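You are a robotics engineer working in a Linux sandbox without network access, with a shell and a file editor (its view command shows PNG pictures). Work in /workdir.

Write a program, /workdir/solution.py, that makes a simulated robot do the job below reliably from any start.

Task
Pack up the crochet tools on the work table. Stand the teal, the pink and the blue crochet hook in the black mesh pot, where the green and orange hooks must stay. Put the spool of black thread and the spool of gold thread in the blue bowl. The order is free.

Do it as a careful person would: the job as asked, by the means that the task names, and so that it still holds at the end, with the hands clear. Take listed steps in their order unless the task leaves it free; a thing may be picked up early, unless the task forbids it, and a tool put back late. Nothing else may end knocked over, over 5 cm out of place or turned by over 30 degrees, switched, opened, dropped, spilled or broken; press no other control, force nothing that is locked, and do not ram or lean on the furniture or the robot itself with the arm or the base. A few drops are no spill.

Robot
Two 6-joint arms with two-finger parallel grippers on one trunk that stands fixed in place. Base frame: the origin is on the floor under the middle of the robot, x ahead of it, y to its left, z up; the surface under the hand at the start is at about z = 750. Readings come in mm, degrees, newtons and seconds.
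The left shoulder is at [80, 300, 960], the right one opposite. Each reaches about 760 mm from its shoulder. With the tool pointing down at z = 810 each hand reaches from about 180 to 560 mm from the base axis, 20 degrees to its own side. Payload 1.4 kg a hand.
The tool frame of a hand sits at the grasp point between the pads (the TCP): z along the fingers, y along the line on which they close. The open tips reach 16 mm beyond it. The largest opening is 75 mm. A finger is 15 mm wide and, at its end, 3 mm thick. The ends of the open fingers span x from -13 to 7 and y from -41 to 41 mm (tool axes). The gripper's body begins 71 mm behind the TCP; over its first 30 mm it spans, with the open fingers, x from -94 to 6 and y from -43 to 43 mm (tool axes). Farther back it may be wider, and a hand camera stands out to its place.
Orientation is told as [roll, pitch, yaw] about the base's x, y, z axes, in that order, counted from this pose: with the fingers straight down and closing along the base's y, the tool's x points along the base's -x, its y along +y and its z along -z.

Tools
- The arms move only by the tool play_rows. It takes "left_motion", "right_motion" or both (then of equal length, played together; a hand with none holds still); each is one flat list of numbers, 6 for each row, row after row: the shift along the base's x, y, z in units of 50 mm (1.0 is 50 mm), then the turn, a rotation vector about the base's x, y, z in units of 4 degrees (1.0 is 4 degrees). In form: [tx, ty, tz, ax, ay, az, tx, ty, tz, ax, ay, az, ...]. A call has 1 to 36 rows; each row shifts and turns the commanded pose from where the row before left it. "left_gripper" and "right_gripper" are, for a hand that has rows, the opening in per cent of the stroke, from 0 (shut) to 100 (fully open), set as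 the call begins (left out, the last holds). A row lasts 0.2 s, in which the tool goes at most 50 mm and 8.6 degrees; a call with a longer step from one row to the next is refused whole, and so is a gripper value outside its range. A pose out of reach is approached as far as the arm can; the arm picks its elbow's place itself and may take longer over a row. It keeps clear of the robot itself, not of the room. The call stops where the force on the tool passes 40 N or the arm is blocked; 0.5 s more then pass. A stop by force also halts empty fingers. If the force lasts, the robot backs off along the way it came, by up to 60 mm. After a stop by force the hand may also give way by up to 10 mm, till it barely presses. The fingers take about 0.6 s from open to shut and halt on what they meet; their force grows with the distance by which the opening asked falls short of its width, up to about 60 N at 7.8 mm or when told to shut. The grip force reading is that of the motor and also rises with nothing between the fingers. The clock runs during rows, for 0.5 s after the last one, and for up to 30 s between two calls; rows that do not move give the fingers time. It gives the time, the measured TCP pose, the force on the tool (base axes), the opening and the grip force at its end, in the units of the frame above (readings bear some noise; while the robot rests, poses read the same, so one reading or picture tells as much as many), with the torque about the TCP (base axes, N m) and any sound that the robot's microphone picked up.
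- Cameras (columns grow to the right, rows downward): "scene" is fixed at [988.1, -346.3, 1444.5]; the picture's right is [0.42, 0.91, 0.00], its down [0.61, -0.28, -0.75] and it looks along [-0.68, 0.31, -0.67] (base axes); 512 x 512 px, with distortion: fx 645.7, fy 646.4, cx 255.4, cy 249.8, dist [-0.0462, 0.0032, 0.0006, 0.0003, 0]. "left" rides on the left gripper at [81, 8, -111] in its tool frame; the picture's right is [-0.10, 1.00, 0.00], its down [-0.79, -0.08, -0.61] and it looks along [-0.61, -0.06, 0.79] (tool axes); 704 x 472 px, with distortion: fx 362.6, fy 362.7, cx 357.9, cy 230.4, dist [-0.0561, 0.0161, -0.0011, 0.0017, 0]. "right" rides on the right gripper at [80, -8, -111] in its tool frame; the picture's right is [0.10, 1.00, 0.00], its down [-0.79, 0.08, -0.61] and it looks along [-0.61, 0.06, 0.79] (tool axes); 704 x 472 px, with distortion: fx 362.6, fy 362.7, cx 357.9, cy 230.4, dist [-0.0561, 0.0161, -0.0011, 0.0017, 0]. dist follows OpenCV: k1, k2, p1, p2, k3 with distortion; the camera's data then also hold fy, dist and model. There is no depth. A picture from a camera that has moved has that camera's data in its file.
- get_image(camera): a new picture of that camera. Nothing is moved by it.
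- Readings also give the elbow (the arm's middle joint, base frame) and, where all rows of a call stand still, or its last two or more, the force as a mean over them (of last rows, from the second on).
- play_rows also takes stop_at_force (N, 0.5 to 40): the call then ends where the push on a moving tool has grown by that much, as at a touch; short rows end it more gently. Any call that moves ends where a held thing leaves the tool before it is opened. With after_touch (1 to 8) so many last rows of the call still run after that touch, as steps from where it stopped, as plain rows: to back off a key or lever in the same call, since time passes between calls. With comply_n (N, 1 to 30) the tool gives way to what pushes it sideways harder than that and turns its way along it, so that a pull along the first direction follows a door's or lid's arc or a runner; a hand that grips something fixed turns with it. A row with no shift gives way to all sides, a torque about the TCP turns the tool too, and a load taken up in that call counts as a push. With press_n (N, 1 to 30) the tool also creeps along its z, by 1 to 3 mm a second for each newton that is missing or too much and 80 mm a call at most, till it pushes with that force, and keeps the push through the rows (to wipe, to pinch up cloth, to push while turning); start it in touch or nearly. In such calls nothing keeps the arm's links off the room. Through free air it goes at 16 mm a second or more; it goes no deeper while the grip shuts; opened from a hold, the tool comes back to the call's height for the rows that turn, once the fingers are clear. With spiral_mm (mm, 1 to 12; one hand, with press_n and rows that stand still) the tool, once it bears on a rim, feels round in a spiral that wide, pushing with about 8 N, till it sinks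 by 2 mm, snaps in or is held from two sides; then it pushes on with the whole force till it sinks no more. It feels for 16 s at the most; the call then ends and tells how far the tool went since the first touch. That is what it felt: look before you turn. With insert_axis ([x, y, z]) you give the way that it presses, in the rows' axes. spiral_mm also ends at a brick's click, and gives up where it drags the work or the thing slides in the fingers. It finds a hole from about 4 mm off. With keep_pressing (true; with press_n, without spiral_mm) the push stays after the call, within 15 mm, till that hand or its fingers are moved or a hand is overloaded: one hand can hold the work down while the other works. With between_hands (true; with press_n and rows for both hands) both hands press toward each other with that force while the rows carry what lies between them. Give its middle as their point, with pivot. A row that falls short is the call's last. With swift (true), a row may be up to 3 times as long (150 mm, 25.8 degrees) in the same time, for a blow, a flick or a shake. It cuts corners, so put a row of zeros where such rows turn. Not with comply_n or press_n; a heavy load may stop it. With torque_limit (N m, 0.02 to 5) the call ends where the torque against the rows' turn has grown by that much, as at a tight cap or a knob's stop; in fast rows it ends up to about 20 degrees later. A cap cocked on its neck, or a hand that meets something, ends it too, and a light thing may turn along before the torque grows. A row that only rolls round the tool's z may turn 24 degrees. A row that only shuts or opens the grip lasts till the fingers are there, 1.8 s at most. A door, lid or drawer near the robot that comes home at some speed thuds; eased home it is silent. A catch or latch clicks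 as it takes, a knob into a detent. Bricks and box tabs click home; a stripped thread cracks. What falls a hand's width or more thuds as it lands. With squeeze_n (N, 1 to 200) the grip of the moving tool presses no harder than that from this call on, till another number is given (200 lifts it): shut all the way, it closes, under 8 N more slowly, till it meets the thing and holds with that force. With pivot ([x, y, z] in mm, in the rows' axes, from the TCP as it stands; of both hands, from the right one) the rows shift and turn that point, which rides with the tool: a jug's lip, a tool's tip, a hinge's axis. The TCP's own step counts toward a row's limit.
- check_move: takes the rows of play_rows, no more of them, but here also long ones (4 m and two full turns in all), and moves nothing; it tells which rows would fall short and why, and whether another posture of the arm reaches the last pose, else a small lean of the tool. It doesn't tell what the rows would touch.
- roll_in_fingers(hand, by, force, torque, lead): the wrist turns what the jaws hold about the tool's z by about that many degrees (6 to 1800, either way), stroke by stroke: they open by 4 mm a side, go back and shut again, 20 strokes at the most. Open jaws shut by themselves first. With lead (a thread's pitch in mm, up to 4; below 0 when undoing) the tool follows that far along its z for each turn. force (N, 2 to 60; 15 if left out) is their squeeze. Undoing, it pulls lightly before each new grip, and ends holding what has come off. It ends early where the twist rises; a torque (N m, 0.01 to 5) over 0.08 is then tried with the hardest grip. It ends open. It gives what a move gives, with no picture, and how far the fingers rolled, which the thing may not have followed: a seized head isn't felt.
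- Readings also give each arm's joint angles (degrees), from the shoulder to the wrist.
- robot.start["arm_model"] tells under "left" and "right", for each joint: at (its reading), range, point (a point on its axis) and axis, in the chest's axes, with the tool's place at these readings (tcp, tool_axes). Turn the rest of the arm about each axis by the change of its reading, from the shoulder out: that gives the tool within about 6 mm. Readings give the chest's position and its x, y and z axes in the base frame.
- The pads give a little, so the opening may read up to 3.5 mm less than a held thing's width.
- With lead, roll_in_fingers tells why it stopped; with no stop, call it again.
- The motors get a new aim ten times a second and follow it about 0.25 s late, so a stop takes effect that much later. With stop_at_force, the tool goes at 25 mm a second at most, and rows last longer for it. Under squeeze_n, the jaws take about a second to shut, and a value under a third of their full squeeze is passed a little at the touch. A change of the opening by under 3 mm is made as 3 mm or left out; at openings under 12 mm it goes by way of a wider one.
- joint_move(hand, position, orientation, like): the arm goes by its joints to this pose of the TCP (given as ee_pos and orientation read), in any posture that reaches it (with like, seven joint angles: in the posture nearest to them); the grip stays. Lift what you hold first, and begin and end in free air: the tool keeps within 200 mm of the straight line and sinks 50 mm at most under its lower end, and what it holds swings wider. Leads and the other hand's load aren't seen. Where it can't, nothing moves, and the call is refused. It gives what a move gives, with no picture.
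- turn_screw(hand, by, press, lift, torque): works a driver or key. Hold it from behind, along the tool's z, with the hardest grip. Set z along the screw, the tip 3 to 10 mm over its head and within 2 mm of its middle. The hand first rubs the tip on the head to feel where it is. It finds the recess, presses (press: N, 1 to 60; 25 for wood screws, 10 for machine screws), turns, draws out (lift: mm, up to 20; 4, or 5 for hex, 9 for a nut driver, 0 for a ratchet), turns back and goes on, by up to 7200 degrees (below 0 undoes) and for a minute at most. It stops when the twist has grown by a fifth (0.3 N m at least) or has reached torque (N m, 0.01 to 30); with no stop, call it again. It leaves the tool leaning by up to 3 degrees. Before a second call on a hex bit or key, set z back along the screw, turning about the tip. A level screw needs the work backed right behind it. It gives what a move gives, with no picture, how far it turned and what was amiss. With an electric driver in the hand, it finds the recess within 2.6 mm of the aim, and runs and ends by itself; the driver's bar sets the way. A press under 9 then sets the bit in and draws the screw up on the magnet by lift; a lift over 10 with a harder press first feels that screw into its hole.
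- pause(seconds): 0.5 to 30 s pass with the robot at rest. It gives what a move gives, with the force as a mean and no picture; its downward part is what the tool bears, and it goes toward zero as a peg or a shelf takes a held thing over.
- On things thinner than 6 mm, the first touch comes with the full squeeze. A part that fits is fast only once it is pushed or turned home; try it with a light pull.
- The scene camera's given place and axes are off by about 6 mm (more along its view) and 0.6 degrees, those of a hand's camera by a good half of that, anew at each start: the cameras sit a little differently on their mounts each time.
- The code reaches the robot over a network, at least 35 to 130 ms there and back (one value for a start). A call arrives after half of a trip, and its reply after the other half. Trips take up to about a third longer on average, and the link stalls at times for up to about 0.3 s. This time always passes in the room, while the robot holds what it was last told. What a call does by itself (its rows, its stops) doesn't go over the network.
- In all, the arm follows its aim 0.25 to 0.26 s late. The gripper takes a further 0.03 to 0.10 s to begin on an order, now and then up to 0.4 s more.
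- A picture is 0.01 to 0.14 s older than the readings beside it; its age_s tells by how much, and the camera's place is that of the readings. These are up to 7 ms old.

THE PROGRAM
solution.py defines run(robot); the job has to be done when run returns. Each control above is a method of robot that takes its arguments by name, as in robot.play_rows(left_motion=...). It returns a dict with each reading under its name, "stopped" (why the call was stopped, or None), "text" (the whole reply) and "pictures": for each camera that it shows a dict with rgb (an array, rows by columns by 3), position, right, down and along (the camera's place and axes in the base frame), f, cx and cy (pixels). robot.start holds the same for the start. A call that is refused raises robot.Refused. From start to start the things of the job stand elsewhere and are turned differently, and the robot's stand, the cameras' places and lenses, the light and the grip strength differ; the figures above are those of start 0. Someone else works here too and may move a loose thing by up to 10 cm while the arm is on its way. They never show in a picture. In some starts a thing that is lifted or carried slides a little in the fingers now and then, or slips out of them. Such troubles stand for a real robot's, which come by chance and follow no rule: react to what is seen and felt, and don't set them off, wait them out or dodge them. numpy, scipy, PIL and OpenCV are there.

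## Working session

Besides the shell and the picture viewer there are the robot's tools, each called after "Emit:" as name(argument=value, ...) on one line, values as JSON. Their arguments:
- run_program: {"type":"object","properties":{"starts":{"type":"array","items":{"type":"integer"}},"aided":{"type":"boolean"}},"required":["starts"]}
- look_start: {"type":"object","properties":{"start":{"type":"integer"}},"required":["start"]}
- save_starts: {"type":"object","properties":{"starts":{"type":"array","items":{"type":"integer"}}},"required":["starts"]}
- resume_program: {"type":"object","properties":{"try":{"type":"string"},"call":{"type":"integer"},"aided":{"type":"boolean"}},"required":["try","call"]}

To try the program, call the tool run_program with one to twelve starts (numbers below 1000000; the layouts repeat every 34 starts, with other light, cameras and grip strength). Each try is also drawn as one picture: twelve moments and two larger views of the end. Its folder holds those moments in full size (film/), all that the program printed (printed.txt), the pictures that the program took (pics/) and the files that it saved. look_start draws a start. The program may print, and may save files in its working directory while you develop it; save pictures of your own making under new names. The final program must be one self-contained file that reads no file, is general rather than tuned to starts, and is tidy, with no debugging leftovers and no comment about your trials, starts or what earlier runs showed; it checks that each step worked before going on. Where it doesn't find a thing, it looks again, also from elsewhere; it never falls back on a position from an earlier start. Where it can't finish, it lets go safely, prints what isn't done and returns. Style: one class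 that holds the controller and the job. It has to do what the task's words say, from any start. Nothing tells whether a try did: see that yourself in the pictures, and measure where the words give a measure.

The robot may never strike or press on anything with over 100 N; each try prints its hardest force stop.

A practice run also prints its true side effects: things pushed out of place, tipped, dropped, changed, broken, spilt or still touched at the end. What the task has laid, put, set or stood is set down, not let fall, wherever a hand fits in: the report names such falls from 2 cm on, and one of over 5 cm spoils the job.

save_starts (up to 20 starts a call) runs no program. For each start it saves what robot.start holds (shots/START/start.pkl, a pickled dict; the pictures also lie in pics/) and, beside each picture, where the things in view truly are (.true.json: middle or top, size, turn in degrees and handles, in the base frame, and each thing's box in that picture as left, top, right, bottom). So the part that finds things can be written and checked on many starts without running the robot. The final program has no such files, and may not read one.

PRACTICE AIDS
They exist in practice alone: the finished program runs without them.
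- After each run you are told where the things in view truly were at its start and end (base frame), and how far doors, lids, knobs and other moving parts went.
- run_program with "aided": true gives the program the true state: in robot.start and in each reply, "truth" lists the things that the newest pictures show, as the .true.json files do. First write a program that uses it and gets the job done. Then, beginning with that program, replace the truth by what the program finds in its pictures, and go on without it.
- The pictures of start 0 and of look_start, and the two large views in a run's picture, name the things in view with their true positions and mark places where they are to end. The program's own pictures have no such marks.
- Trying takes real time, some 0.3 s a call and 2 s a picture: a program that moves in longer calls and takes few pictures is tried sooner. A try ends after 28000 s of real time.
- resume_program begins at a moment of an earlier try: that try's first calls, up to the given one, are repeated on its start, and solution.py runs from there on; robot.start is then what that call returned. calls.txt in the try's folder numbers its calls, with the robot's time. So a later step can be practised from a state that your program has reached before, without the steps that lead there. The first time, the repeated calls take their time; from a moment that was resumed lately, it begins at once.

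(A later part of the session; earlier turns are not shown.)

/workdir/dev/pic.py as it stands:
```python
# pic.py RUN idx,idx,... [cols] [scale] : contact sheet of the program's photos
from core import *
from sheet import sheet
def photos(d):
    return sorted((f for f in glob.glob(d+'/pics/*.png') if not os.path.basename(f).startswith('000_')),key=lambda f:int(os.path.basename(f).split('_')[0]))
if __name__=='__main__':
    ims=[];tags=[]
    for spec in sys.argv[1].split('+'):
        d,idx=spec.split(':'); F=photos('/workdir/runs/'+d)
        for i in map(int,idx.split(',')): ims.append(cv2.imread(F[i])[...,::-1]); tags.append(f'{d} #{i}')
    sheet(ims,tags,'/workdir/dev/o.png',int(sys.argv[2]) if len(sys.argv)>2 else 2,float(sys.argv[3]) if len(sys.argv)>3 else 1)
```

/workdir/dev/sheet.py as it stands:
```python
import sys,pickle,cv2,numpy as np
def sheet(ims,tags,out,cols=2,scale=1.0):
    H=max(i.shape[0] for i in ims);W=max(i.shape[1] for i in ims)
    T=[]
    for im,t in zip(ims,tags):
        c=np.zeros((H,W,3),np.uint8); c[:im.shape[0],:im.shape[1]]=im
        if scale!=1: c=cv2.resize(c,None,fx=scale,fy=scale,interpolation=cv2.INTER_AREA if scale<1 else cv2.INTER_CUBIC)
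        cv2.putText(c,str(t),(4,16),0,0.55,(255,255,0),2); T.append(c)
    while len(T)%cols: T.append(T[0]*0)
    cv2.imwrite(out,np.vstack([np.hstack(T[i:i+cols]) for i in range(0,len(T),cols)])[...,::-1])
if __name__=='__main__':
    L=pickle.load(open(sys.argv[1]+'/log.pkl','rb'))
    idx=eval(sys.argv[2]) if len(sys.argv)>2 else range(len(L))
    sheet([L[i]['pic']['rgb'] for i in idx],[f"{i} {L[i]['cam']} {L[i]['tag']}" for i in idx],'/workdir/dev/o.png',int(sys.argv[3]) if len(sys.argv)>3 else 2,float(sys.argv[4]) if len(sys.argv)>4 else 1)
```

Emit:
run_program(starts=[306,307,308,309,310,311])

```text
start 306: the program ran to its end; ended at 583 s after 257 calls; force stops 0; side effects: none; picture: runs/044_start306/film.png
truly, at the start (base frame, mm): crochet hook middle [460.0, 104.0, 752.0], turned 97.0 degrees; hook pot middle [570.0, -270.0, 799.0], turned 0.0 degrees; crochet hook middle [386.0, -252.0, 752.0], turned -90.0 degrees; crochet hook middle [371.0, -84.0, 753.0], turned -85.0 degrees; thread spool middle [674.0, -76.0, 778.0], turned 114.0 degrees; sorting bowl middle [473.0, -145.0, 773.0], turned 93.0 degrees; thread spool middle [510.0, 39.0, 778.0], turned 123.0 degrees; crochet hook middle [561.0, -260.0, 817.0], turned 95.0 degrees; crochet hook middle [577.0, -259.0, 817.0], turned 96.0 degrees; yarn end middle [642.0, -262.0, 751.0]; banded yarn skein middle [612.0, -145.0, 774.0]; fringed eye patch middle [646.0, 229.0, 752.0], its own corners [[531.0, 176.0, 752.0], [728.0, 124.0, 752.0], [765.0, 266.0, 752.0], [573.0, 341.0, 752.0]], 100% lying open; part-used yarn skein middle [686.0, -178.0, 769.0]; wool needle middle [515.0, -10.0, 751.0], turned 158.0 degrees; yarn skein middle [603.0, -41.0, 770.0]; yarn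 tangle middle [710.0, -112.0, 762.0]
truly, at the end (base frame, mm): crochet hook middle [557.0, -252.0, 821.0], turned -104.0 degrees; hook pot middle [570.0, -270.0, 799.0], turned 0.0 degrees; crochet hook middle [584.0, -255.0, 820.0], turned 107.0 degrees; crochet hook middle [555.0, -259.0, 820.0], turned 88.0 degrees; thread spool middle [478.0, -154.0, 782.0], turned 87.0 degrees; sorting bowl middle [473.0, -145.0, 773.0], turned 93.0 degrees; thread spool middle [464.0, -128.0, 782.0], turned 89.0 degrees; crochet hook middle [566.0, -259.0, 816.0], turned 89.0 degrees; crochet hook middle [576.0, -259.0, 816.0], turned 96.0 degrees; yarn end middle [642.0, -262.0, 751.0]; banded yarn skein middle [612.0, -145.0, 774.0]; fringed eye patch middle [646.0, 229.0, 752.0], its own corners [[531.0, 176.0, 752.0], [728.0, 124.0, 752.0], [765.0, 266.0, 752.0], [573.0, 341.0, 752.0]], 100% lying open; part-used yarn skein middle [686.0, -178.0, 769.0]; wool needle middle [515.0, -10.0, 751.0], turned 158.0 degrees
Looking again, because the blue hook is not between the fingers.
All is packed.

start 307: the program ran to its end; ended at 650 s after 277 calls; force stops 0; side effects: none; picture: runs/044_start307/film.png
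truly, at the start (base frame, mm): crochet hook middle [543.0, 199.0, 752.0], turned 101.0 degrees; hook pot middle [620.0, -170.0, 799.0], turned 0.0 degrees; crochet hook middle [421.0, 90.0, 752.0], turned 110.0 degrees; crochet hook middle [480.0, 145.0, 753.0], turned 90.0 degrees; thread spool middle [718.0, 38.0, 778.0], turned -165.0 degrees; sorting bowl middle [539.0, -21.0, 773.0], turned 173.0 degrees; thread spool middle [710.0, 184.0, 778.0], turned 101.0 degrees; crochet hook middle [611.0, -160.0, 817.0], turned 95.0 degrees; crochet hook middle [627.0, -159.0, 817.0], turned 96.0 degrees; wool needle middle [565.0, 90.0, 751.0], turned 158.0 degrees; fringed eye patch middle [696.0, 329.0, 752.0], its own corners [[581.0, 276.0, 752.0], [778.0, 224.0, 752.0], [815.0, 366.0, 752.0], [623.0, 441.0, 752.0]], 100% lying open; yarn end middle [692.0, -162.0, 751.0]; yarn skein middle [653.0, 59.0, 770.0]; banded yarn skein middle [662.0, -45.0, 774.0]; part-used yarn skein middle [736.0, -78.0, 769.0]
truly, at the end (base frame, mm): crochet hook middle [624.0, -184.0, 816.0], turned 59.0 degrees; hook pot middle [620.0, -170.0, 799.0], turned 0.0 degrees; crochet hook middle [605.0, -187.0, 823.0], turned 94.0 degrees; crochet hook middle [606.0, -176.0, 820.0], turned 78.0 degrees; thread spool middle [548.0, -27.0, 782.0], turned -160.0 degrees; sorting bowl middle [539.0, -21.0, 773.0], turned 173.0 degrees; thread spool middle [527.0, -12.0, 782.0], turned 80.0 degrees; crochet hook middle [615.0, -160.0, 817.0], turned 92.0 degrees; crochet hook middle [624.0, -159.0, 816.0], turned 98.0 degrees; wool needle middle [565.0, 90.0, 751.0], turned 158.0 degrees; fringed eye patch middle [696.0, 329.0, 752.0], its own corners [[581.0, 276.0, 752.0], [778.0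, 224.0, 752.0], [815.0, 366.0, 752.0], [623.0, 441.0, 752.0]], 100% lying open
Looking again, because the right arm's move was cut short (stopped in row 9 (right hand): the held thing left the tool; the commanded pose is now the measured one).
All is packed.

start 308: the program ran to its end; ended at 510 s after 211 calls; force stops 0; side effects: none; picture: runs/044_start308/film.png
truly, at the start (base frame, mm): crochet hook middle [520.0, 124.0, 752.0], turned 90.0 degrees; hook pot middle [620.0, -220.0, 799.0], turned 0.0 degrees; crochet hook middle [437.0, 133.0, 752.0], turned 95.0 degrees; crochet hook middle [465.0, 103.0, 753.0], turned 90.0 degrees; thread spool middle [713.0, 93.0, 778.0], turned 52.0 degrees; sorting bowl middle [510.0, -90.0, 773.0], turned 0.0 degrees; thread spool middle [504.0, 15.0, 778.0], turned -6.0 degrees; crochet hook middle [611.0, -210.0, 817.0], turned 95.0 degrees; crochet hook middle [627.0, -209.0, 817.0], turned 96.0 degrees; fringed eye patch middle [696.0, 279.0, 752.0], its own corners [[581.0, 226.0, 752.0], [778.0, 174.0, 752.0], [815.0, 316.0, 752.0], [623.0, 391.0, 752.0]], 100% lying open; yarn end middle [692.0, -212.0, 751.0]; wool needle middle [565.0, 40.0, 751.0], turned 158.0 degrees; banded yarn skein middle [662.0, -95.0, 774.0]; part-used yarn skein middle [736.0, -128.0, 769.0]; yarn skein middle [653.0, 9.0, 770.0]; yarn tangle middle [760.0, -62.0, 762.0]
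truly, at the end (base frame, mm): crochet hook middle [629.0, -198.0, 822.0], turned 115.0 degrees; hook pot middle [620.0, -220.0, 799.0], turned 0.0 degrees; crochet hook middle [604.0, -200.0, 824.0], turned -103.0 degrees; crochet hook middle [602.0, -209.0, 822.0], turned -88.0 degrees; thread spool middle [494.0, -78.0, 782.0], turned 29.0 degrees; sorting bowl middle [510.0, -90.0, 773.0], turned 0.0 degrees; thread spool middle [525.0, -98.0, 782.0], turned -15.0 degrees; crochet hook middle [613.0, -210.0, 817.0], turned 93.0 degrees; crochet hook middle [623.0, -209.0, 816.0], turned 100.0 degrees; fringed eye patch middle [696.0, 279.0, 752.0], its own corners [[581.0, 226.0, 752.0], [778.0, 174.0, 752.0], [815.0, 316.0, 752.0], [623.0, 391.0, 752.0]], 100% lying open; yarn end middle [692.0, -212.0, 751.0]; wool needle middle [565.0, 40.0, 751.0], turned 158.0 degrees
All is packed.

start 309: the program ran to its end; ended at 474 s after 203 calls; force stops 0; side effects: none; picture: runs/044_start309/film.png
truly, at the start (base frame, mm): crochet hook middle [470.0, 74.0, 752.0], turned 90.0 degrees; hook pot middle [570.0, -270.0, 799.0], turned 0.0 degrees; crochet hook middle [390.0, 25.0, 752.0], turned 90.0 degrees; crochet hook middle [430.0, 45.0, 753.0], turned 90.0 degrees; thread spool middle [660.0, 10.0, 778.0], turned 61.0 degrees; sorting bowl middle [475.0, -131.0, 773.0], turned -79.0 degrees; thread spool middle [642.0, 65.0, 778.0], turned 82.0 degrees; crochet hook middle [561.0, -260.0, 817.0], turned 95.0 degrees; crochet hook middle [577.0, -259.0, 817.0], turned 96.0 degrees; yarn end middle [642.0, -262.0, 751.0]; banded yarn skein middle [612.0, -145.0, 774.0]; fringed eye patch middle [646.0, 229.0, 752.0], its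 own corners [[531.0, 176.0, 752.0], [728.0, 124.0, 752.0], [765.0, 266.0, 752.0], [573.0, 341.0, 752.0]], 100% lying open; part-used yarn skein middle [686.0, -178.0, 769.0]; wool needle middle [515.0, -10.0, 751.0], turned 158.0 degrees; yarn skein middle [603.0, -41.0, 770.0]; yarn tangle middle [710.0, -112.0, 762.0]
truly, at the end (base frame, mm): crochet hook middle [558.0, -259.0, 817.0], turned -94.0 degrees; hook pot middle [570.0, -270.0, 799.0], turned 0.0 degrees; crochet hook middle [583.0, -250.0, 822.0], turned -66.0 degrees; crochet hook middle [582.0, -256.0, 822.0], turned -63.0 degrees; thread spool middle [484.0, -132.0, 782.0], turned 52.0 degrees; sorting bowl middle [475.0, -131.0, 773.0], turned -79.0 degrees; thread spool middle [459.0, -121.0, 782.0], turned 79.0 degrees; crochet hook middle [565.0, -260.0, 817.0], turned 90.0 degrees; crochet hook middle [575.0, -259.0, 816.0], turned 97.0 degrees; yarn end middle [642.0, -262.0, 751.0]; banded yarn skein middle [612.0, -145.0, 774.0]; fringed eye patch middle [646.0, 229.0, 752.0], its own corners [[531.0, 176.0, 752.0], [728.0, 124.0, 752.0], [765.0, 266.0, 752.0], [573.0, 341.0, 752.0]], 100% lying open; wool needle middle [515.0, -10.0, 751.0], turned 158.0 degrees; part-used yarn skein middle [686.0, -178.0, 769.0]
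All is packed.

start 310: the program ran to its end; ended at 510 s after 221 calls; force stops 0; side effects: none; picture: runs/044_start310/film.png
truly, at the start (base frame, mm): crochet hook middle [649.0, 102.0, 752.0], turned -6.0 degrees; hook pot middle [620.0, -220.0, 799.0], turned 0.0 degrees; crochet hook middle [441.0, 184.0, 752.0], turned 98.0 degrees; crochet hook middle [480.0, 95.0, 753.0], turned 90.0 degrees; thread spool middle [717.0, 6.0, 778.0], turned 147.0 degrees; sorting bowl middle [504.0, -81.0, 773.0], turned -77.0 degrees; thread spool middle [536.0, 99.0, 778.0], turned -109.0 degrees; crochet hook middle [611.0, -210.0, 817.0], turned 95.0 degrees; crochet hook middle [627.0, -209.0, 817.0], turned 96.0 degrees; fringed eye patch middle [696.0, 279.0, 752.0], its own corners [[581.0, 226.0, 752.0], [778.0, 174.0, 752.0], [815.0, 316.0, 752.0], [623.0, 391.0, 752.0]], 100% lying open; yarn end middle [692.0, -212.0, 751.0]; wool needle middle [565.0, 40.0, 751.0], turned 158.0 degrees; banded yarn skein middle [662.0, -95.0, 774.0]; part-used yarn skein middle [736.0, -128.0, 769.0]; yarn skein middle [653.0, 9.0, 770.0]; yarn tangle middle [760.0, -62.0, 762.0]
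truly, at the end (base frame, mm): crochet hook middle [627.0, -234.0, 816.0], turned -113.0 degrees; hook pot middle [620.0, -220.0, 799.0], turned 0.0 degrees; crochet hook middle [609.0, -230.0, 818.0], turned 88.0 degrees; crochet hook middle [601.0, -233.0, 822.0], turned 96.0 degrees; thread spool middle [513.0, -86.0, 782.0], turned 130.0 degrees; sorting bowl middle [504.0, -81.0, 773.0], turned -77.0 degrees; thread spool middle [490.0, -71.0, 782.0], turned -113.0 degrees; crochet hook middle [615.0, -210.0, 817.0], turned 93.0 degrees; crochet hook middle [623.0, -209.0, 816.0], turned 98.0 degrees; fringed eye patch middle [696.0, 279.0, 752.0], its own corners [[581.0, 226.0, 752.0], [778.0, 174.0, 752.0], [815.0, 316.0, 752.0], [623.0, 391.0, 752.0]], 100% lying open; wool needle middle [565.0, 40.0, 751.0], turned 158.0 degrees
All is packed.

start 311: the program ran to its end; ended at 662 s after 294 calls; force stops 0; side effects: none; picture: runs/044_start311/film.png
truly, at the start (base frame, mm): crochet hook middle [604.0, 132.0, 752.0], turned 94.0 degrees; hook pot middle [670.0, -270.0, 799.0], turned 0.0 degrees; crochet hook middle [466.0, 69.0, 752.0], turned 99.0 degrees; crochet hook middle [548.0, 38.0, 753.0], turned 85.0 degrees; thread spool middle [759.0, 87.0, 778.0], turned -57.0 degrees; sorting bowl middle [560.0, -140.0, 773.0], turned 0.0 degrees; thread spool middle [736.0, 28.0, 778.0], turned 4.0 degrees; crochet hook middle [661.0, -260.0, 817.0], turned 95.0 degrees; crochet hook middle [677.0, -259.0, 817.0], turned 96.0 degrees; banded yarn skein middle [712.0, -145.0, 774.0]; fringed eye patch middle [746.0, 229.0, 752.0], its own corners [[631.0, 176.0, 752.0], [828.0, 124.0, 752.0], [865.0, 266.0, 752.0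], [673.0, 341.0, 752.0]], 100% lying open; wool needle middle [615.0, -10.0, 751.0], turned 158.0 degrees; yarn skein middle [703.0, -41.0, 770.0]; part-used yarn skein middle [786.0, -178.0, 769.0]
truly, at the end (base frame, mm): crochet hook middle [676.0, -281.0, 815.0], turned -104.0 degrees; hook pot middle [670.0, -270.0, 799.0], turned 0.0 degrees; crochet hook middle [654.0, -286.0, 821.0], turned 94.0 degrees; crochet hook middle [660.0, -281.0, 818.0], turned 92.0 degrees; thread spool middle [563.0, -150.0, 782.0], turned -74.0 degrees; sorting bowl middle [560.0, -140.0, 773.0], turned 0.0 degrees; thread spool middle [548.0, -135.0, 782.0], turned -39.0 degrees; crochet hook middle [665.0, -260.0, 816.0], turned 94.0 degrees; crochet hook middle [673.0, -259.0, 816.0], turned 98.0 degrees
Looking again, because the pink hook is not between the fingers.
All is packed.
```

Emit:
run_program(starts=[312,313,314,315,316,317,318])

```text
start 312: the program ran to its end; ended at 559 s after 237 calls; force stops 0; side effects: none; picture: runs/045_start312/film.png
truly, at the start (base frame, mm): crochet hook middle [570.0, 74.0, 752.0], turned 90.0 degrees; hook pot middle [670.0, -270.0, 799.0], turned 0.0 degrees; crochet hook middle [468.0, 41.0, 752.0], turned 88.0 degrees; crochet hook middle [545.0, 68.0, 753.0], turned 95.0 degrees; thread spool middle [740.0, 30.0, 778.0], turned -18.0 degrees; sorting bowl middle [564.0, -119.0, 773.0], turned -4.0 degrees; thread spool middle [593.0, 33.0, 778.0], turned 114.0 degrees; crochet hook middle [661.0, -260.0, 817.0], turned 95.0 degrees; crochet hook middle [677.0, -259.0, 817.0], turned 96.0 degrees; banded yarn skein middle [712.0, -145.0, 774.0]; yarn end middle [742.0, -262.0,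 751.0]; fringed eye patch middle [746.0, 229.0, 752.0], its own corners [[631.0, 176.0, 752.0], [828.0, 124.0, 752.0], [865.0, 266.0, 752.0], [673.0, 341.0, 752.0]], 100% lying open; wool needle middle [615.0, -10.0, 751.0], turned 158.0 degrees; yarn skein middle [703.0, -41.0, 770.0]; part-used yarn skein middle [786.0, -178.0, 769.0]
truly, at the end (base frame, mm): crochet hook middle [674.0, -283.0, 816.0], turned 66.0 degrees; hook pot middle [670.0, -270.0, 799.0], turned 0.0 degrees; crochet hook middle [658.0, -279.0, 817.0], turned 82.0 degrees; crochet hook middle [681.0, -255.0, 819.0], turned -74.0 degrees; thread spool middle [573.0, -128.0, 782.0], turned -29.0 degrees; sorting bowl middle [564.0, -119.0, 773.0], turned -4.0 degrees; thread spool middle [557.0, -115.0, 782.0], turned 120.0 degrees; crochet hook middle [665.0, -260.0, 817.0], turned 93.0 degrees; crochet hook middle [673.0, -259.0, 816.0], turned 98.0 degrees
All is packed.

start 313: the program ran to its end; ended at 594 s after 237 calls; force stops 0; side effects: none; picture: runs/045_start313/film.png
truly, at the start (base frame, mm): crochet hook middle [570.0, 74.0, 752.0], turned 90.0 degrees; hook pot middle [670.0, -270.0, 799.0], turned 0.0 degrees; crochet hook middle [477.0, -165.0, 752.0], turned -100.0 degrees; crochet hook middle [522.0, 128.0, 753.0], turned 95.0 degrees; thread spool middle [762.0, -30.0, 778.0], turned 138.0 degrees; sorting bowl middle [563.0, -109.0, 773.0], turned -1.0 degrees; thread spool middle [678.0, 24.0, 778.0], turned 88.0 degrees; crochet hook middle [661.0, -260.0, 817.0], turned 95.0 degrees; crochet hook middle [677.0, -259.0, 817.0], turned 96.0 degrees; banded yarn skein middle [712.0, -145.0, 774.0]; yarn end middle [742.0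, -262.0, 751.0]; fringed eye patch middle [746.0, 229.0, 752.0], its own corners [[631.0, 176.0, 752.0], [828.0, 124.0, 752.0], [865.0, 266.0, 752.0], [673.0, 341.0, 752.0]], 100% lying open; wool needle middle [615.0, -10.0, 751.0], turned 158.0 degrees; yarn skein middle [703.0, -41.0, 770.0]; part-used yarn skein middle [786.0, -178.0, 769.0]
truly, at the end (base frame, mm): crochet hook middle [663.0, -284.0, 816.0], turned -67.0 degrees; hook pot middle [670.0, -270.0, 799.0], turned 0.0 degrees; crochet hook middle [676.0, -282.0, 819.0], turned -111.0 degrees; crochet hook middle [688.0, -250.0, 825.0], turned -83.0 degrees; thread spool middle [578.0, -114.0, 782.0], turned 157.0 degrees; sorting bowl middle [563.0, -109.0, 773.0], turned 0.0 degrees; thread spool middle [548.0, -102.0, 782.0], turned 95.0 degrees; crochet hook middle [663.0, -260.0, 817.0], turned 95.0 degrees; crochet hook middle [674.0, -259.0, 816.0], turned 98.0 degrees
All is packed.

start 314: the program ran to its end; ended at 521 s after 223 calls; force stops 0; side effects: none; picture: runs/045_start314/film.png
truly, at the start (base frame, mm): crochet hook middle [548.0, 158.0, 752.0], turned 94.0 degrees; hook pot middle [620.0, -220.0, 799.0], turned 0.0 degrees; crochet hook middle [473.0, 63.0, 752.0], turned 99.0 degrees; crochet hook middle [521.0, 164.0, 753.0], turned 78.0 degrees; thread spool middle [753.0, -25.0, 778.0], turned -86.0 degrees; sorting bowl middle [525.0, -97.0, 773.0], turned -97.0 degrees; thread spool middle [633.0, 113.0, 778.0], turned -14.0 degrees; crochet hook middle [611.0, -210.0, 817.0], turned 95.0 degrees; crochet hook middle [627.0, -209.0, 817.0], turned 96.0 degrees; fringed eye patch middle [696.0, 279.0, 752.0], its own corners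 [[581.0, 226.0, 752.0], [778.0, 174.0, 752.0], [815.0, 316.0, 752.0], [623.0, 391.0, 752.0]], 100% lying open; yarn end middle [692.0, -212.0, 751.0]; wool needle middle [565.0, 40.0, 751.0], turned 158.0 degrees; banded yarn skein middle [662.0, -95.0, 774.0]; part-used yarn skein middle [736.0, -128.0, 769.0]; yarn skein middle [653.0, 9.0, 770.0]; yarn tangle middle [760.0, -62.0, 762.0]
truly, at the end (base frame, mm): crochet hook middle [632.0, -204.0, 818.0], turned 114.0 degrees; hook pot middle [620.0, -220.0, 799.0], turned 0.0 degrees; crochet hook middle [603.0, -207.0, 820.0], turned -97.0 degrees; crochet hook middle [606.0, -211.0, 820.0], turned -94.0 degrees; thread spool middle [530.0, -94.0, 782.0], turned -123.0 degrees; sorting bowl middle [525.0, -97.0, 773.0], turned -97.0 degrees; thread spool middle [509.0, -99.0, 782.0], turned 11.0 degrees; crochet hook middle [613.0, -210.0, 817.0], turned 94.0 degrees; crochet hook middle [622.0, -209.0, 816.0], turned 100.0 degrees; fringed eye patch middle [696.0, 279.0, 752.0], its own corners [[581.0, 226.0, 752.0], [778.0, 174.0, 752.0], [815.0, 316.0, 752.0], [623.0, 391.0, 752.0]], 100% lying open
All is packed.

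start 315: the program ran to its end; ended at 661 s after 273 calls; force stops 0; side effects: none; picture: runs/045_start315/film.png
truly, at the start (base frame, mm): crochet hook middle [510.0, 104.0, 752.0], turned 85.0 degrees; hook pot middle [620.0, -220.0, 799.0], turned 0.0 degrees; crochet hook middle [424.0, -145.0, 752.0], turned -95.0 degrees; crochet hook middle [455.0, 130.0, 753.0], turned 96.0 degrees; thread spool middle [654.0, 85.0, 778.0], turned -114.0 degrees; sorting bowl middle [512.0, -50.0, 773.0], turned 91.0 degrees; thread spool middle [698.0, 138.0, 778.0], turned -70.0 degrees; crochet hook middle [611.0, -210.0, 817.0], turned 95.0 degrees; crochet hook middle [627.0, -209.0, 817.0], turned 96.0 degrees; fringed eye patch middle [696.0, 279.0, 752.0], its own corners [[581.0, 226.0, 752.0], [778.0, 174.0, 752.0], [815.0, 316.0, 752.0], [623.0, 391.0, 752.0]], 100% lying open; yarn end middle [692.0, -212.0, 751.0]; wool needle middle [565.0, 40.0, 751.0], turned 158.0 degrees; banded yarn skein middle [662.0, -95.0, 774.0]; part-used yarn skein middle [736.0, -128.0, 769.0]; yarn skein middle [653.0, 9.0, 770.0]; yarn tangle middle [760.0, -62.0, 762.0]
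truly, at the end (base frame, mm): crochet hook middle [630.0, -227.0, 815.0], turned 104.0 degrees; hook pot middle [620.0, -220.0, 799.0], turned 0.0 degrees; crochet hook middle [622.0, -234.0, 817.0], turned -126.0 degrees; crochet hook middle [603.0, -237.0, 825.0], turned 100.0 degrees; thread spool middle [523.0, -58.0, 782.0], turned -110.0 degrees; sorting bowl middle [513.0, -52.0, 773.0], turned 94.0 degrees; thread spool middle [503.0, -36.0, 782.0], turned -110.0 degrees; crochet hook middle [611.0, -210.0, 817.0], turned 95.0 degrees; crochet hook middle [622.0, -209.0, 816.0], turned 98.0 degrees; fringed eye patch middle [696.0, 279.0, 752.0], its own corners [[581.0, 226.0, 752.0], [778.0, 174.0, 752.0], [815.0, 316.0, 752.0], [623.0, 391.0, 752.0]], 100% lying open; wool needle middle [565.0, 40.0, 751.0], turned 158.0 degrees; yarn end middle [692.0, -212.0, 751.0]
Looking again, because the teal hook is not between the fingers.
All is packed.

start 316: the program ran to its end; ended at 505 s after 219 calls; force stops 0; side effects: none; picture: runs/045_start316/film.png
truly, at the start (base frame, mm): crochet hook middle [520.0, 174.0, 752.0], turned 90.0 degrees; hook pot middle [620.0, -170.0, 799.0], turned 0.0 degrees; crochet hook middle [408.0, 97.0, 752.0], turned 95.0 degrees; crochet hook middle [471.0, 132.0, 753.0], turned 96.0 degrees; thread spool middle [614.0, 135.0, 778.0], turned 90.0 degrees; sorting bowl middle [537.0, -23.0, 773.0], turned -86.0 degrees; thread spool middle [665.0, 140.0, 778.0], turned 82.0 degrees; crochet hook middle [611.0, -160.0, 817.0], turned 95.0 degrees; crochet hook middle [627.0, -159.0, 817.0], turned 96.0 degrees; wool needle middle [565.0, 90.0, 751.0], turned 158.0 degrees; fringed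 eye patch middle [696.0, 329.0, 752.0], its own corners [[581.0, 276.0, 752.0], [778.0, 224.0, 752.0], [815.0, 366.0, 752.0], [623.0, 441.0, 752.0]], 100% lying open; yarn end middle [692.0, -162.0, 751.0]; yarn skein middle [653.0, 59.0, 770.0]; banded yarn skein middle [662.0, -45.0, 774.0]; part-used yarn skein middle [736.0, -78.0, 769.0]
truly, at the end (base frame, mm): crochet hook middle [627.0, -183.0, 816.0], turned 70.0 degrees; hook pot middle [620.0, -170.0, 799.0], turned 0.0 degrees; crochet hook middle [609.0, -188.0, 822.0], turned 98.0 degrees; crochet hook middle [608.0, -178.0, 818.0], turned 77.0 degrees; thread spool middle [522.0, -15.0, 782.0], turned 75.0 degrees; sorting bowl middle [537.0, -23.0, 773.0], turned -86.0 degrees; thread spool middle [552.0, -31.0, 782.0], turned 93.0 degrees; crochet hook middle [616.0, -160.0, 816.0], turned 93.0 degrees; crochet hook middle [624.0, -159.0, 816.0], turned 98.0 degrees; wool needle middle [565.0, 90.0, 751.0], turned 158.0 degrees; fringed eye patch middle [696.0, 329.0, 752.0], its own corners [[581.0, 276.0, 752.0], [778.0, 224.0, 752.0], [815.0, 366.0, 752.0], [623.0, 441.0, 752.0]], 100% lying open
All is packed.

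start 317: the program ran to its end; ended at 519 s after 216 calls; force stops 0; side effects: none; picture: runs/045_start317/film.png
truly, at the start (base frame, mm): crochet hook middle [509.0, 154.0, 752.0], turned 78.0 degrees; hook pot middle [620.0, -220.0, 799.0], turned 0.0 degrees; crochet hook middle [432.0, 87.0, 752.0], turned 103.0 degrees; crochet hook middle [432.0, -103.0, 753.0], turned -86.0 degrees; thread spool middle [643.0, 97.0, 778.0], turned 124.0 degrees; sorting bowl middle [532.0, -65.0, 773.0], turned 166.0 degrees; thread spool middle [560.0, 121.0, 778.0], turned 16.0 degrees; crochet hook middle [611.0, -210.0, 817.0], turned 95.0 degrees; crochet hook middle [627.0, -209.0, 817.0], turned 96.0 degrees; fringed eye patch middle [696.0, 279.0, 752.0], its own corners [[581.0, 226.0, 752.0], [778.0, 174.0, 752.0], [815.0, 316.0, 752.0], [623.0, 391.0, 752.0]], 100% lying open; yarn end middle [692.0, -212.0, 751.0]; wool needle middle [565.0, 40.0, 751.0], turned 158.0 degrees; banded yarn skein middle [662.0, -95.0, 774.0]; part-used yarn skein middle [736.0, -128.0, 769.0]; yarn skein middle [653.0, 9.0, 770.0]
truly, at the end (base frame, mm): crochet hook middle [608.0, -199.0, 822.0], turned -109.0 degrees; hook pot middle [620.0, -220.0, 799.0], turned 0.0 degrees; crochet hook middle [606.0, -203.0, 823.0], turned -97.0 degrees; crochet hook middle [634.0, -199.0, 825.0], turned 109.0 degrees; thread spool middle [520.0, -58.0, 782.0], turned 118.0 degrees; sorting bowl middle [532.0, -65.0, 773.0], turned 166.0 degrees; thread spool middle [548.0, -73.0, 782.0], turned 13.0 degrees; crochet hook middle [617.0, -209.0, 816.0], turned 89.0 degrees; crochet hook middle [626.0, -209.0, 817.0], turned 95.0 degrees; fringed eye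 patch middle [696.0, 279.0, 752.0], its own corners [[581.0, 226.0, 752.0], [778.0, 174.0, 752.0], [815.0, 316.0, 752.0], [623.0, 391.0, 752.0]], 100% lying open; wool needle middle [565.0, 40.0, 751.0], turned 158.0 degrees; yarn end middle [692.0, -212.0, 751.0]
All is packed.

start 318: the program ran to its end; ended at 809 s after 340 calls; force stops 0; side effects: none; picture: runs/045_start318/film.png
truly, at the start (base frame, mm): crochet hook middle [570.0, 124.0, 752.0], turned 90.0 degrees; hook pot middle [670.0, -220.0, 799.0], turned 0.0 degrees; crochet hook middle [468.0, 14.0, 752.0], turned -80.0 degrees; crochet hook middle [530.0, 95.0, 753.0], turned 90.0 degrees; thread spool middle [780.0, -28.0, 778.0], turned 113.0 degrees; sorting bowl middle [587.0, -63.0, 773.0], turned -90.0 degrees; thread spool middle [734.0, 91.0, 778.0], turned -108.0 degrees; crochet hook middle [661.0, -210.0, 817.0], turned 95.0 degrees; crochet hook middle [677.0, -209.0, 817.0], turned 96.0 degrees; wool needle middle [615.0, 40.0, 751.0], turned 158.0 degrees; fringed eye patch middle [746.0, 279.0, 752.0], its own corners [[631.0, 226.0, 752.0], [828.0, 174.0, 752.0], [865.0, 316.0, 752.0], [673.0, 391.0, 752.0]], 100% lying open; yarn end middle [742.0, -212.0, 751.0]; banded yarn skein middle [712.0, -95.0, 774.0]; part-used yarn skein middle [786.0, -128.0, 769.0]; yarn skein middle [703.0, 9.0, 770.0]
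truly, at the end (base frame, mm): crochet hook middle [677.0, -234.0, 816.0], turned 70.0 degrees; hook pot middle [670.0, -220.0, 799.0], turned 0.0 degrees; crochet hook middle [663.0, -233.0, 819.0], turned -66.0 degrees; crochet hook middle [656.0, -225.0, 819.0], turned 68.0 degrees; thread spool middle [783.0, 0.0, 760.0], turned -147.0 degrees; sorting bowl middle [587.0, -63.0, 773.0], turned -90.0 degrees; thread spool middle [595.0, -74.0, 782.0], turned -125.0 degrees; crochet hook middle [666.0, -210.0, 816.0], turned 93.0 degrees; crochet hook middle [674.0, -209.0, 816.0], turned 98.0 degrees
Looking again, because the right arm's move was cut short (stopped in row 1 (right hand): the held thing left the tool; the commanded pose is now the measured one).
Looking again, because the right arm's move was cut short (stopped in row 9 (right hand): the held thing left the tool; the commanded pose is now the measured one).
Looking again, because not yet in its place: the black spool.
Looking again, because not yet in its place: the black spool.
Not done, or not seen in its place: the black spool.
```

```bash
cd /workdir/runs/045_start318; sed -n '35,56p' calls.txt | awk '{printf "%s:%s:%s ", $1,$2,substr($4,1,4)}'; echo; cd ../../dev; python - <<'E'
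from pic import *
F=photos('/workdir/runs/045_start318')
ims=[]
for i in (15,16): ims.append(cv2.resize(cv2.imread(F[i]),None,fx=.8,fy=.8))
a=cv2.imread(F[0]); b=cv2.imread(F[17]); print(F[17])
top=np.hstack(ims); 
low=np.hstack([a,b]); w=max(top.shape[1],low.shape[1])
pad=lambda im: np.pad(im,((0,0),(0,w-im.shape[1]),(0,0)))
cv2.imwrite('o.png',np.vstack([pad(top),pad(low)]))
E
```

```text
35:83.9:play 36:98.2:play 37:103.6:play 38:104.8:play 39:104.8:get_ 40:116.5:play 41:118.0:play 42:119.8:play 43:121.5:play 44:121.5:get_ 45:123.3:play 46:126.3:play 47:127.9:play 48:129.6:play 49:130.4:join 50:132.7:play 51:138.3:play 52:139.1:join 53:139.2:get_ 54:142.7:play 55:142.8:get_ 56:145.5:play 
/workdir/runs/045_start318/pics/068_scene.png
```

View /workdir/dev/o.png

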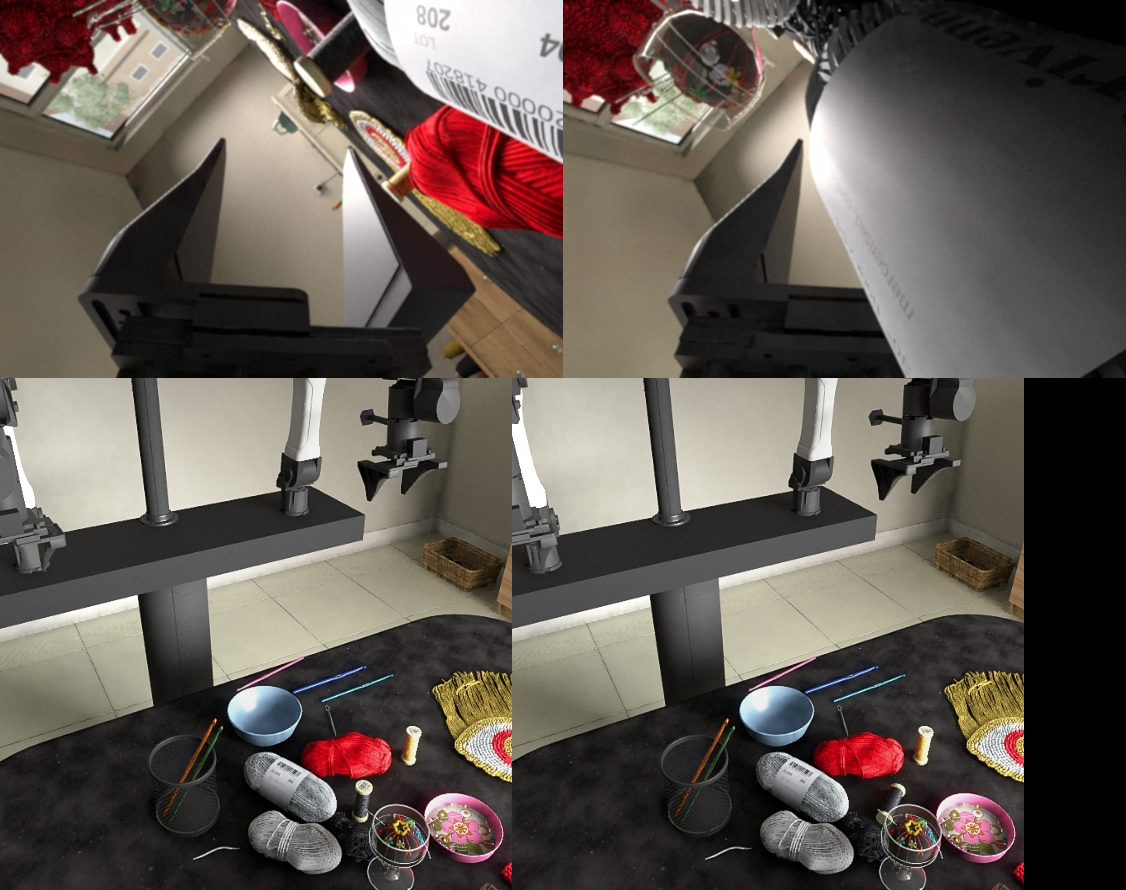

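```bash
cd /workdir && cmp solution.py final_v1.py && echo same && wc -l solution.py && python -m py_compile solution.py && echo compiled && grep -nE "open\(|np\.load|pickle|imwrite|\.save\(|truth|DEBUG|debug" solution.py; echo ---; grep -nE "^(class|def|import|from) " solution.py; echo ---; grep -niE "#.*(start [0-9]|trial|layout|earlier run|try )" solution.py; echo ---; grep -n "print(" solution.py
```

```text
same
1865 solution.py
compiled
---
7:from types import SimpleNamespace as Record
9:import cv2
10:import numpy as np
11:from scipy import ndimage
12:from scipy.optimize import least_squares
13:from scipy.spatial.transform import Rotation
40:def unit(v):
44:def turn(axis, degrees):
56:def from_rotvec(degrees):
60:def to_rotvec(matrix):
64:def attitude(heading, pitch=0.0, bank=0.0, roll=0.0):
69:def foot(hand):
73:def chain(hand, q):
85:def forward(hand, q):
90:def inverse(hand, p, axes):
107:def joint_margin(q):
111:def within_limits(q):
117:def joint_error(hand, q, calibration):
130:def true_chain(hand, q, calibration):
137:def true_pose(hand, q, calibration):
142:def motor_angles(hand, p, axes, calibration):
160:def nominal_seat(hand):
167:def make_view(name, picture):
174:def project(view, points):
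187:def rays(view, pixels):
192:def meet_plane(origin, directions, point, normal=UP):
196:def sample(image, pixels):
204:def blur(image, sigma):
208:def fill_hull(mask, view, points):
215:def robot_mask(view, arms, margin):
232:def seat_from_fingers(hand, views):
252:def table_grid(step):
261:def pixel_size(view, points):
266:def cloth_texture(view):
278:def blend_textures(textures):
283:def match_textures(a, b, radius, step=16, half=16):
303:def register(view, reference, radii, spread):
322:def camera_pose(hand, q, seat, calibration):
327:def soften(errors, scale):
332:def adjust(views, seats, calibrations, scene_pose):
386:def ramp(x, low, high):
390:def develop(view):
401:def seen_at(view, pixels):
405:def hue_likeness(hue, name, extra=0):
410:def thin_line(view, name):
419:def colour_map(view, name):
448:def look_up(view, name, points):
454:def ring(radius, count):
459:def pixel_span(view, points):
463:def ridge(views, name, points, direction):
477:def hook_cloud(views, name, plane, inside):
497:def centre_hook(views, name, ends, plane, slack):
519:def slide_hook(views, name, middles, directions, step, focus=0, resting=False):
537:def fit_hook(views, name, ends, plane=None, slack=0.05):
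545:def find_hook(views, name, inside, plane=None, slack=0.05):
560:def find_leaning_hook(views, name, pot):
568:def spool_score(views, name, middles, axes):
590:def find_spool(views, name, floor, inside, tilts=(0,), earlier=()):
629:def aim_at_spool(view, name, ends):
641:def range_spool(view, middle):
659:def best_of(matches, least):
663:def rim_score(views, name, centres):
684:def fit_rim(views, name, centre, directions):
694:def find_vessel(views, name):
712:def measure_ground(views, shapes):
770:def is_hook(name):
774:def combinations(*options):
779:def frame(first, second):
786:def carry(p, axes, points):
791:def way_in(axes):
796:def robot_balls(hand, joints, tool, opening):
805:def thing_balls(name, ends):
812:def segment_distance(points, a, b):
817:def from_axis(points, centre):
821:def wall_distance(points, centre, wall):
826:def thing_distance(points, name, ends):
835:def distance_field(heights):
845:def on_grid(values, points):
851:def behind_clutter(view, heights, distance):
861:def pad_overlap(ends):
869:def hook_grips(name, stub, side, lean, depth):
907:class Setback(Exception):
911:def kind(name):
915:def cheapest(plans, complaint):
921:class Packer:
1864:def run(robot):
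---
---
1848:                print(f"Looking again, because {setback}.")
1859:            print(f"The hands could not be brought clear: {setback}.")
1861:        print(f"Not done, or not seen in its place: {', '.join(left)}." if left else "All is packed.")
```

```bash
cd /workdir && sed -n 1,140p solution.py
```

```text
"""Pack up the crochet tools: three hooks into the mesh pot, two spools into the blue bowl.

The robot first photographs the table with both hand cameras and calibrates its arms on the
cloth's texture. Every grasp and every release is then planned against what the cameras show,
looked at again from close by, and checked afterwards. Units are mm and degrees, in the base frame.
"""
from types import SimpleNamespace as Record

import cv2
import numpy as np
from scipy import ndimage
from scipy.optimize import least_squares
from scipy.spatial.transform import Rotation

TABLE = 750.0
UP = np.array([0.0, 0.0, 1.0])

# ---------------------------------------------------------------- the arms

SIDE = {"left": 1, "right": -1}
OTHER = {"left": "right", "right": "left"}
STROKE = 75.0
UPPER_ARM, FOREARM, WRIST, STRAIGHT_ELBOW = 264.0, 252.25, 74.0, 13.76
WRIST_TO_TCP = np.array([44.0, 0.0, 166.3])
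JOINT_LOW = np.array([-148.0, -88.0, 30.0, -88.0, 2.0, -118.0])
JOINT_HIGH = np.array([173.0, 118.0, 175.0, 88.0, 178.0, 118.0])
FINGERS_DOWN = np.diag([-1.0, 1.0, -1.0])
LINK_WEIGHTS = np.array([13.7, 9.8, 4.9, 3.9, 6.9])

# By how much friction makes each link trail its command, and which share of that the motor does not read.
FRICTION = np.array([0.32, 0.45, 0.3, 0.2, 0.28, 0.26])
UNREAD = np.array([0.44, 0, 0, 0, 0.28, 0.15])

# An arm's calibration: 6 joint offsets, 3 for the shift of its foot, 4 for the sag of joints 2 to 5
# per N m, 6 for the seat of its camera and 3 for the tilt of its foot. These are the prior's mean and spread.
ARM_MEAN = np.array([0.0] * 9 + [0.04, 0.11, 0.31, 0.63] + [0, 0, -1.3, 0, 0, 0] + [0, -1.0, 0])
ARM_SPREAD = np.array([1, 1, 1, 3, 3, 3, 12, 8, 5, 0.015, 0.04, 0.07, 0.12, 0.7, 0.5, 0.9, 0.35, 0.35, 0.35, 0.2, 0.4, 0.01])


def unit(v):
    return v / np.maximum(np.linalg.norm(v, axis=-1, keepdims=True), 1e-9)


def turn(axis, degrees):
    """Rotation matrices about the x, y or z axis (0, 1, 2)."""
    a = np.radians(degrees)
    i, j = (axis + 1) % 3, (axis + 2) % 3
    m = np.zeros(np.shape(a) + (3, 3))
    m[..., axis, axis] = 1
    m[..., i, i] = m[..., j, j] = np.cos(a)
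    m[..., j, i] = np.sin(a)
    m[..., i, j] = -np.sin(a)
    return m


def from_rotvec(degrees):
    return Rotation.from_rotvec(degrees, degrees=True).as_matrix()


def to_rotvec(matrix):
    return Rotation.from_matrix(matrix).as_rotvec(degrees=True)


def attitude(heading, pitch=0.0, bank=0.0, roll=0.0):
    """Tool axes for fingers that lean from straight down toward a heading, the camera behind them."""
    return turn(2, heading) @ turn(0, bank) @ turn(1, np.negative(pitch)) @ FINGERS_DOWN @ turn(2, roll)


def foot(hand):
    return np.array([60.0, 300.0 * SIDE[hand], 960.0])


def chain(hand, q):
    """Shoulder, elbow, wrist joint, wrist centre and TCP, the wrist's axes and the tool's axes."""
    q1, q2, q3, q4, q5, q6 = np.moveaxis(q, -1, 0)
    swing = turn(2, -SIDE[hand] * q1)
    wrist_axes = swing @ turn(1, q2 + q3 + q4)
    tool = wrist_axes @ turn(0, -SIDE[hand] * (q5 - 90)) @ turn(2, -SIDE[hand] * q6)
    links = [foot(hand) + 20 * swing[..., 0], UPPER_ARM * (swing @ turn(1, q2))[..., 2],
             FOREARM * (swing @ turn(1, q2 + q3 - STRAIGHT_ELBOW))[..., 2],
             WRIST * wrist_axes[..., 2], tool @ WRIST_TO_TCP]
    return np.cumsum(np.stack(links, -2), -2), wrist_axes, tool


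def forward(hand, q):
    points, _, tool = chain(hand, q)
    return points[..., 4, :], tool


def inverse(hand, p, axes):
    """Joint angles for a tool pose; out of reach, the elbow's angle lies below its range."""
    w = p - axes @ WRIST_TO_TCP - foot(hand)
    swing = np.degrees(np.arctan2(w[..., 1], w[..., 0]))
    m = turn(2, -swing) @ axes
    pitch = np.arctan2(m[..., 0, 2], m[..., 2, 2]) % (2 * np.pi)
    out = np.hypot(w[..., 0], w[..., 1]) - 20 - WRIST * np.sin(pitch)
    rise = w[..., 2] - WRIST * np.cos(pitch)
    cosine = (out ** 2 + rise ** 2 - UPPER_ARM ** 2 - FOREARM ** 2) / (2 * UPPER_ARM * FOREARM)
    bend = np.arccos(np.clip(cosine, -1, 1)) - np.sqrt(2 * np.maximum(cosine - 1, 0))
    lift = np.arctan2(out, rise) - np.arctan2(FOREARM * np.sin(bend), UPPER_ARM + FOREARM * np.cos(bend))
    q2, q3 = np.degrees(lift), np.degrees(bend) + STRAIGHT_ELBOW
    q5 = 90 + SIDE[hand] * np.degrees(np.arcsin(np.clip(m[..., 1, 2], -1, 1)))
    q6 = -SIDE[hand] * np.degrees(np.arctan2(m[..., 1, 0], m[..., 1, 1]))
    return np.stack([-SIDE[hand] * swing, q2, q3, np.degrees(pitch) - q2 - q3, q5, q6], -1)


def joint_margin(q):
    return np.minimum(q - JOINT_LOW, JOINT_HIGH - q).min(-1)


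def within_limits(q):
    """Joint angles held to their ranges; where the elbow is too straight, the hand is drawn in along the arm."""
    short = np.maximum(JOINT_LOW[2] - q[..., 2:3], 0)
    return np.clip(q + short * [0, -0.5, 1, -0.5, 0, 0], JOINT_LOW, JOINT_HIGH)


def joint_error(hand, q, calibration):
    """How far the links stand from the motors' readings: fixed offsets and sag under their weight."""
    points, wrist_axes, tool = chain(hand, q)
    masses = np.concatenate([(points[..., :3, :] + points[..., 1:4, :]) / 2, points[..., 3:4, :],
                             (points[..., 4, :] + tool @ [-40.0, 0, -95])[..., None, :]], -2)
    error = np.zeros(np.shape(q)) + calibration[:6]
    for j in range(4):
        axis = wrist_axes[..., 1] if j < 3 else -SIDE[hand] * wrist_axes[..., 0]
        moment = (LINK_WEIGHTS[j:, None] * (masses[..., j:, :] - points[..., j:j + 1, :])).sum(-2) / 1000
        error[..., j + 1] += calibration[9 + j] * (moment[..., 0] * axis[..., 1] - moment[..., 1] * axis[..., 0])
    return error


def true_chain(hand, q, calibration):
    """Where the joints and the TCP truly are at the motors' angles, and the tool's axes."""
    points, _, tool = chain(hand, q + joint_error(hand, q, calibration))
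    tilt = from_rotvec(calibration[19:])
    return (points - foot(hand)) @ tilt.T + foot(hand) + calibration[6:9], tilt @ tool


def true_pose(hand, q, calibration):
    points, tool = true_chain(hand, q, calibration)
    return points[..., 4, :], tool
```

```bash
cd /workdir && for f in $(find . -name printed.txt -printf '%T@ %p\n' | sort -n | tail -19 | cut -d' ' -f2); do echo "== $f"; cat $f | cut -c1-220; done
```

```text
== ./runs/042_start304/printed.txt
All is packed.
== ./runs/042_start303/printed.txt
All is packed.
== ./runs/042_start300/printed.txt
Looking again, because the right arm's move was cut short (out of reach).
All is packed.
== ./runs/042_start305/printed.txt
Looking again, because the teal hook is not between the fingers.
Looking again, because the blue hook is not seen where it was.
All is packed.
== ./runs/042_start301/printed.txt
Looking again, because the right arm's move was cut short (stopped in row 10 (right hand): the held thing left the tool; the commanded pose is now the measured one).
Looking again, because the right arm's move was cut short (stopped in row 8 (right hand): the held thing left the tool; the commanded pose is now the measured one).
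Looking again, because the right arm's move was cut short (stopped in row 5 (right hand): the held thing left the tool; the commanded pose is now the measured one).
All is packed.
== ./runs/043_start301/printed.txt
start z 766.6 w 4.6 g 24.5 None [([410.0, -217.0, 753.0], 0)]
0 z 767.5 w 4.6 g 24.8 None [([407.0, -217.0, 753.0], 1)]
1 z 778.5 w 4.6 g 24.4 None [([404.0, -216.0, 764.0], 1)]
2 z 790.6 w 4.6 g 25.3 None [([405.0, -216.0, 776.0], 1)]
3 z 802.9 w 4.6 g 24.5 None [([405.0, -216.0, 788.0], 1)]
4 z 814.5 w 4.6 g 24.8 None [([405.0, -216.0, 800.0], 1)]
5 z 827.2 w 0.6 g 0.2 stopped in row 2 (right hand): the held thing left the tool; the commanded pose is now the measured one [([402.0, -227.0, 753.0], 0)]
6 z 833.0 w 0.6 g 0.1 None [([402.0, -227.0, 753.0], 0)]
7 z 845.1 w 0.6 g 0.1 None [([402.0, -227.0, 753.0], 0)]
== ./runs/044_start309/printed.txt
All is packed.
== ./runs/044_start308/printed.txt
All is packed.
== ./runs/044_start310/printed.txt
All is packed.
== ./runs/044_start306/printed.txt
Looking again, because the blue hook is not between the fingers.
All is packed.
== ./runs/044_start307/printed.txt
Looking again, because the right arm's move was cut short (stopped in row 9 (right hand): the held thing left the tool; the commanded pose is now the measured one).
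All is packed.
== ./runs/044_start311/printed.txt
Looking again, because the pink hook is not between the fingers.
All is packed.
== ./runs/045_start316/printed.txt
All is packed.
== ./runs/045_start317/printed.txt
All is packed.
== ./runs/045_start314/printed.txt
All is packed.
== ./runs/045_start312/printed.txt
All is packed.
== ./runs/045_start313/printed.txt
All is packed.
== ./runs/045_start315/printed.txt
Looking again, because the teal hook is not between the fingers.
All is packed.
== ./runs/045_start318/printed.txt
Looking again, because the right arm's move was cut short (stopped in row 1 (right hand): the held thing left the tool; the commanded pose is now the measured one).
Looking again, because the right arm's move was cut short (stopped in row 9 (right hand): the held thing left the tool; the commanded pose is now the measured one).
Looking again, because not yet in its place: the black spool.
Looking again, because not yet in its place: the black spool.
Not done, or not seen in its place: the black spool.
```

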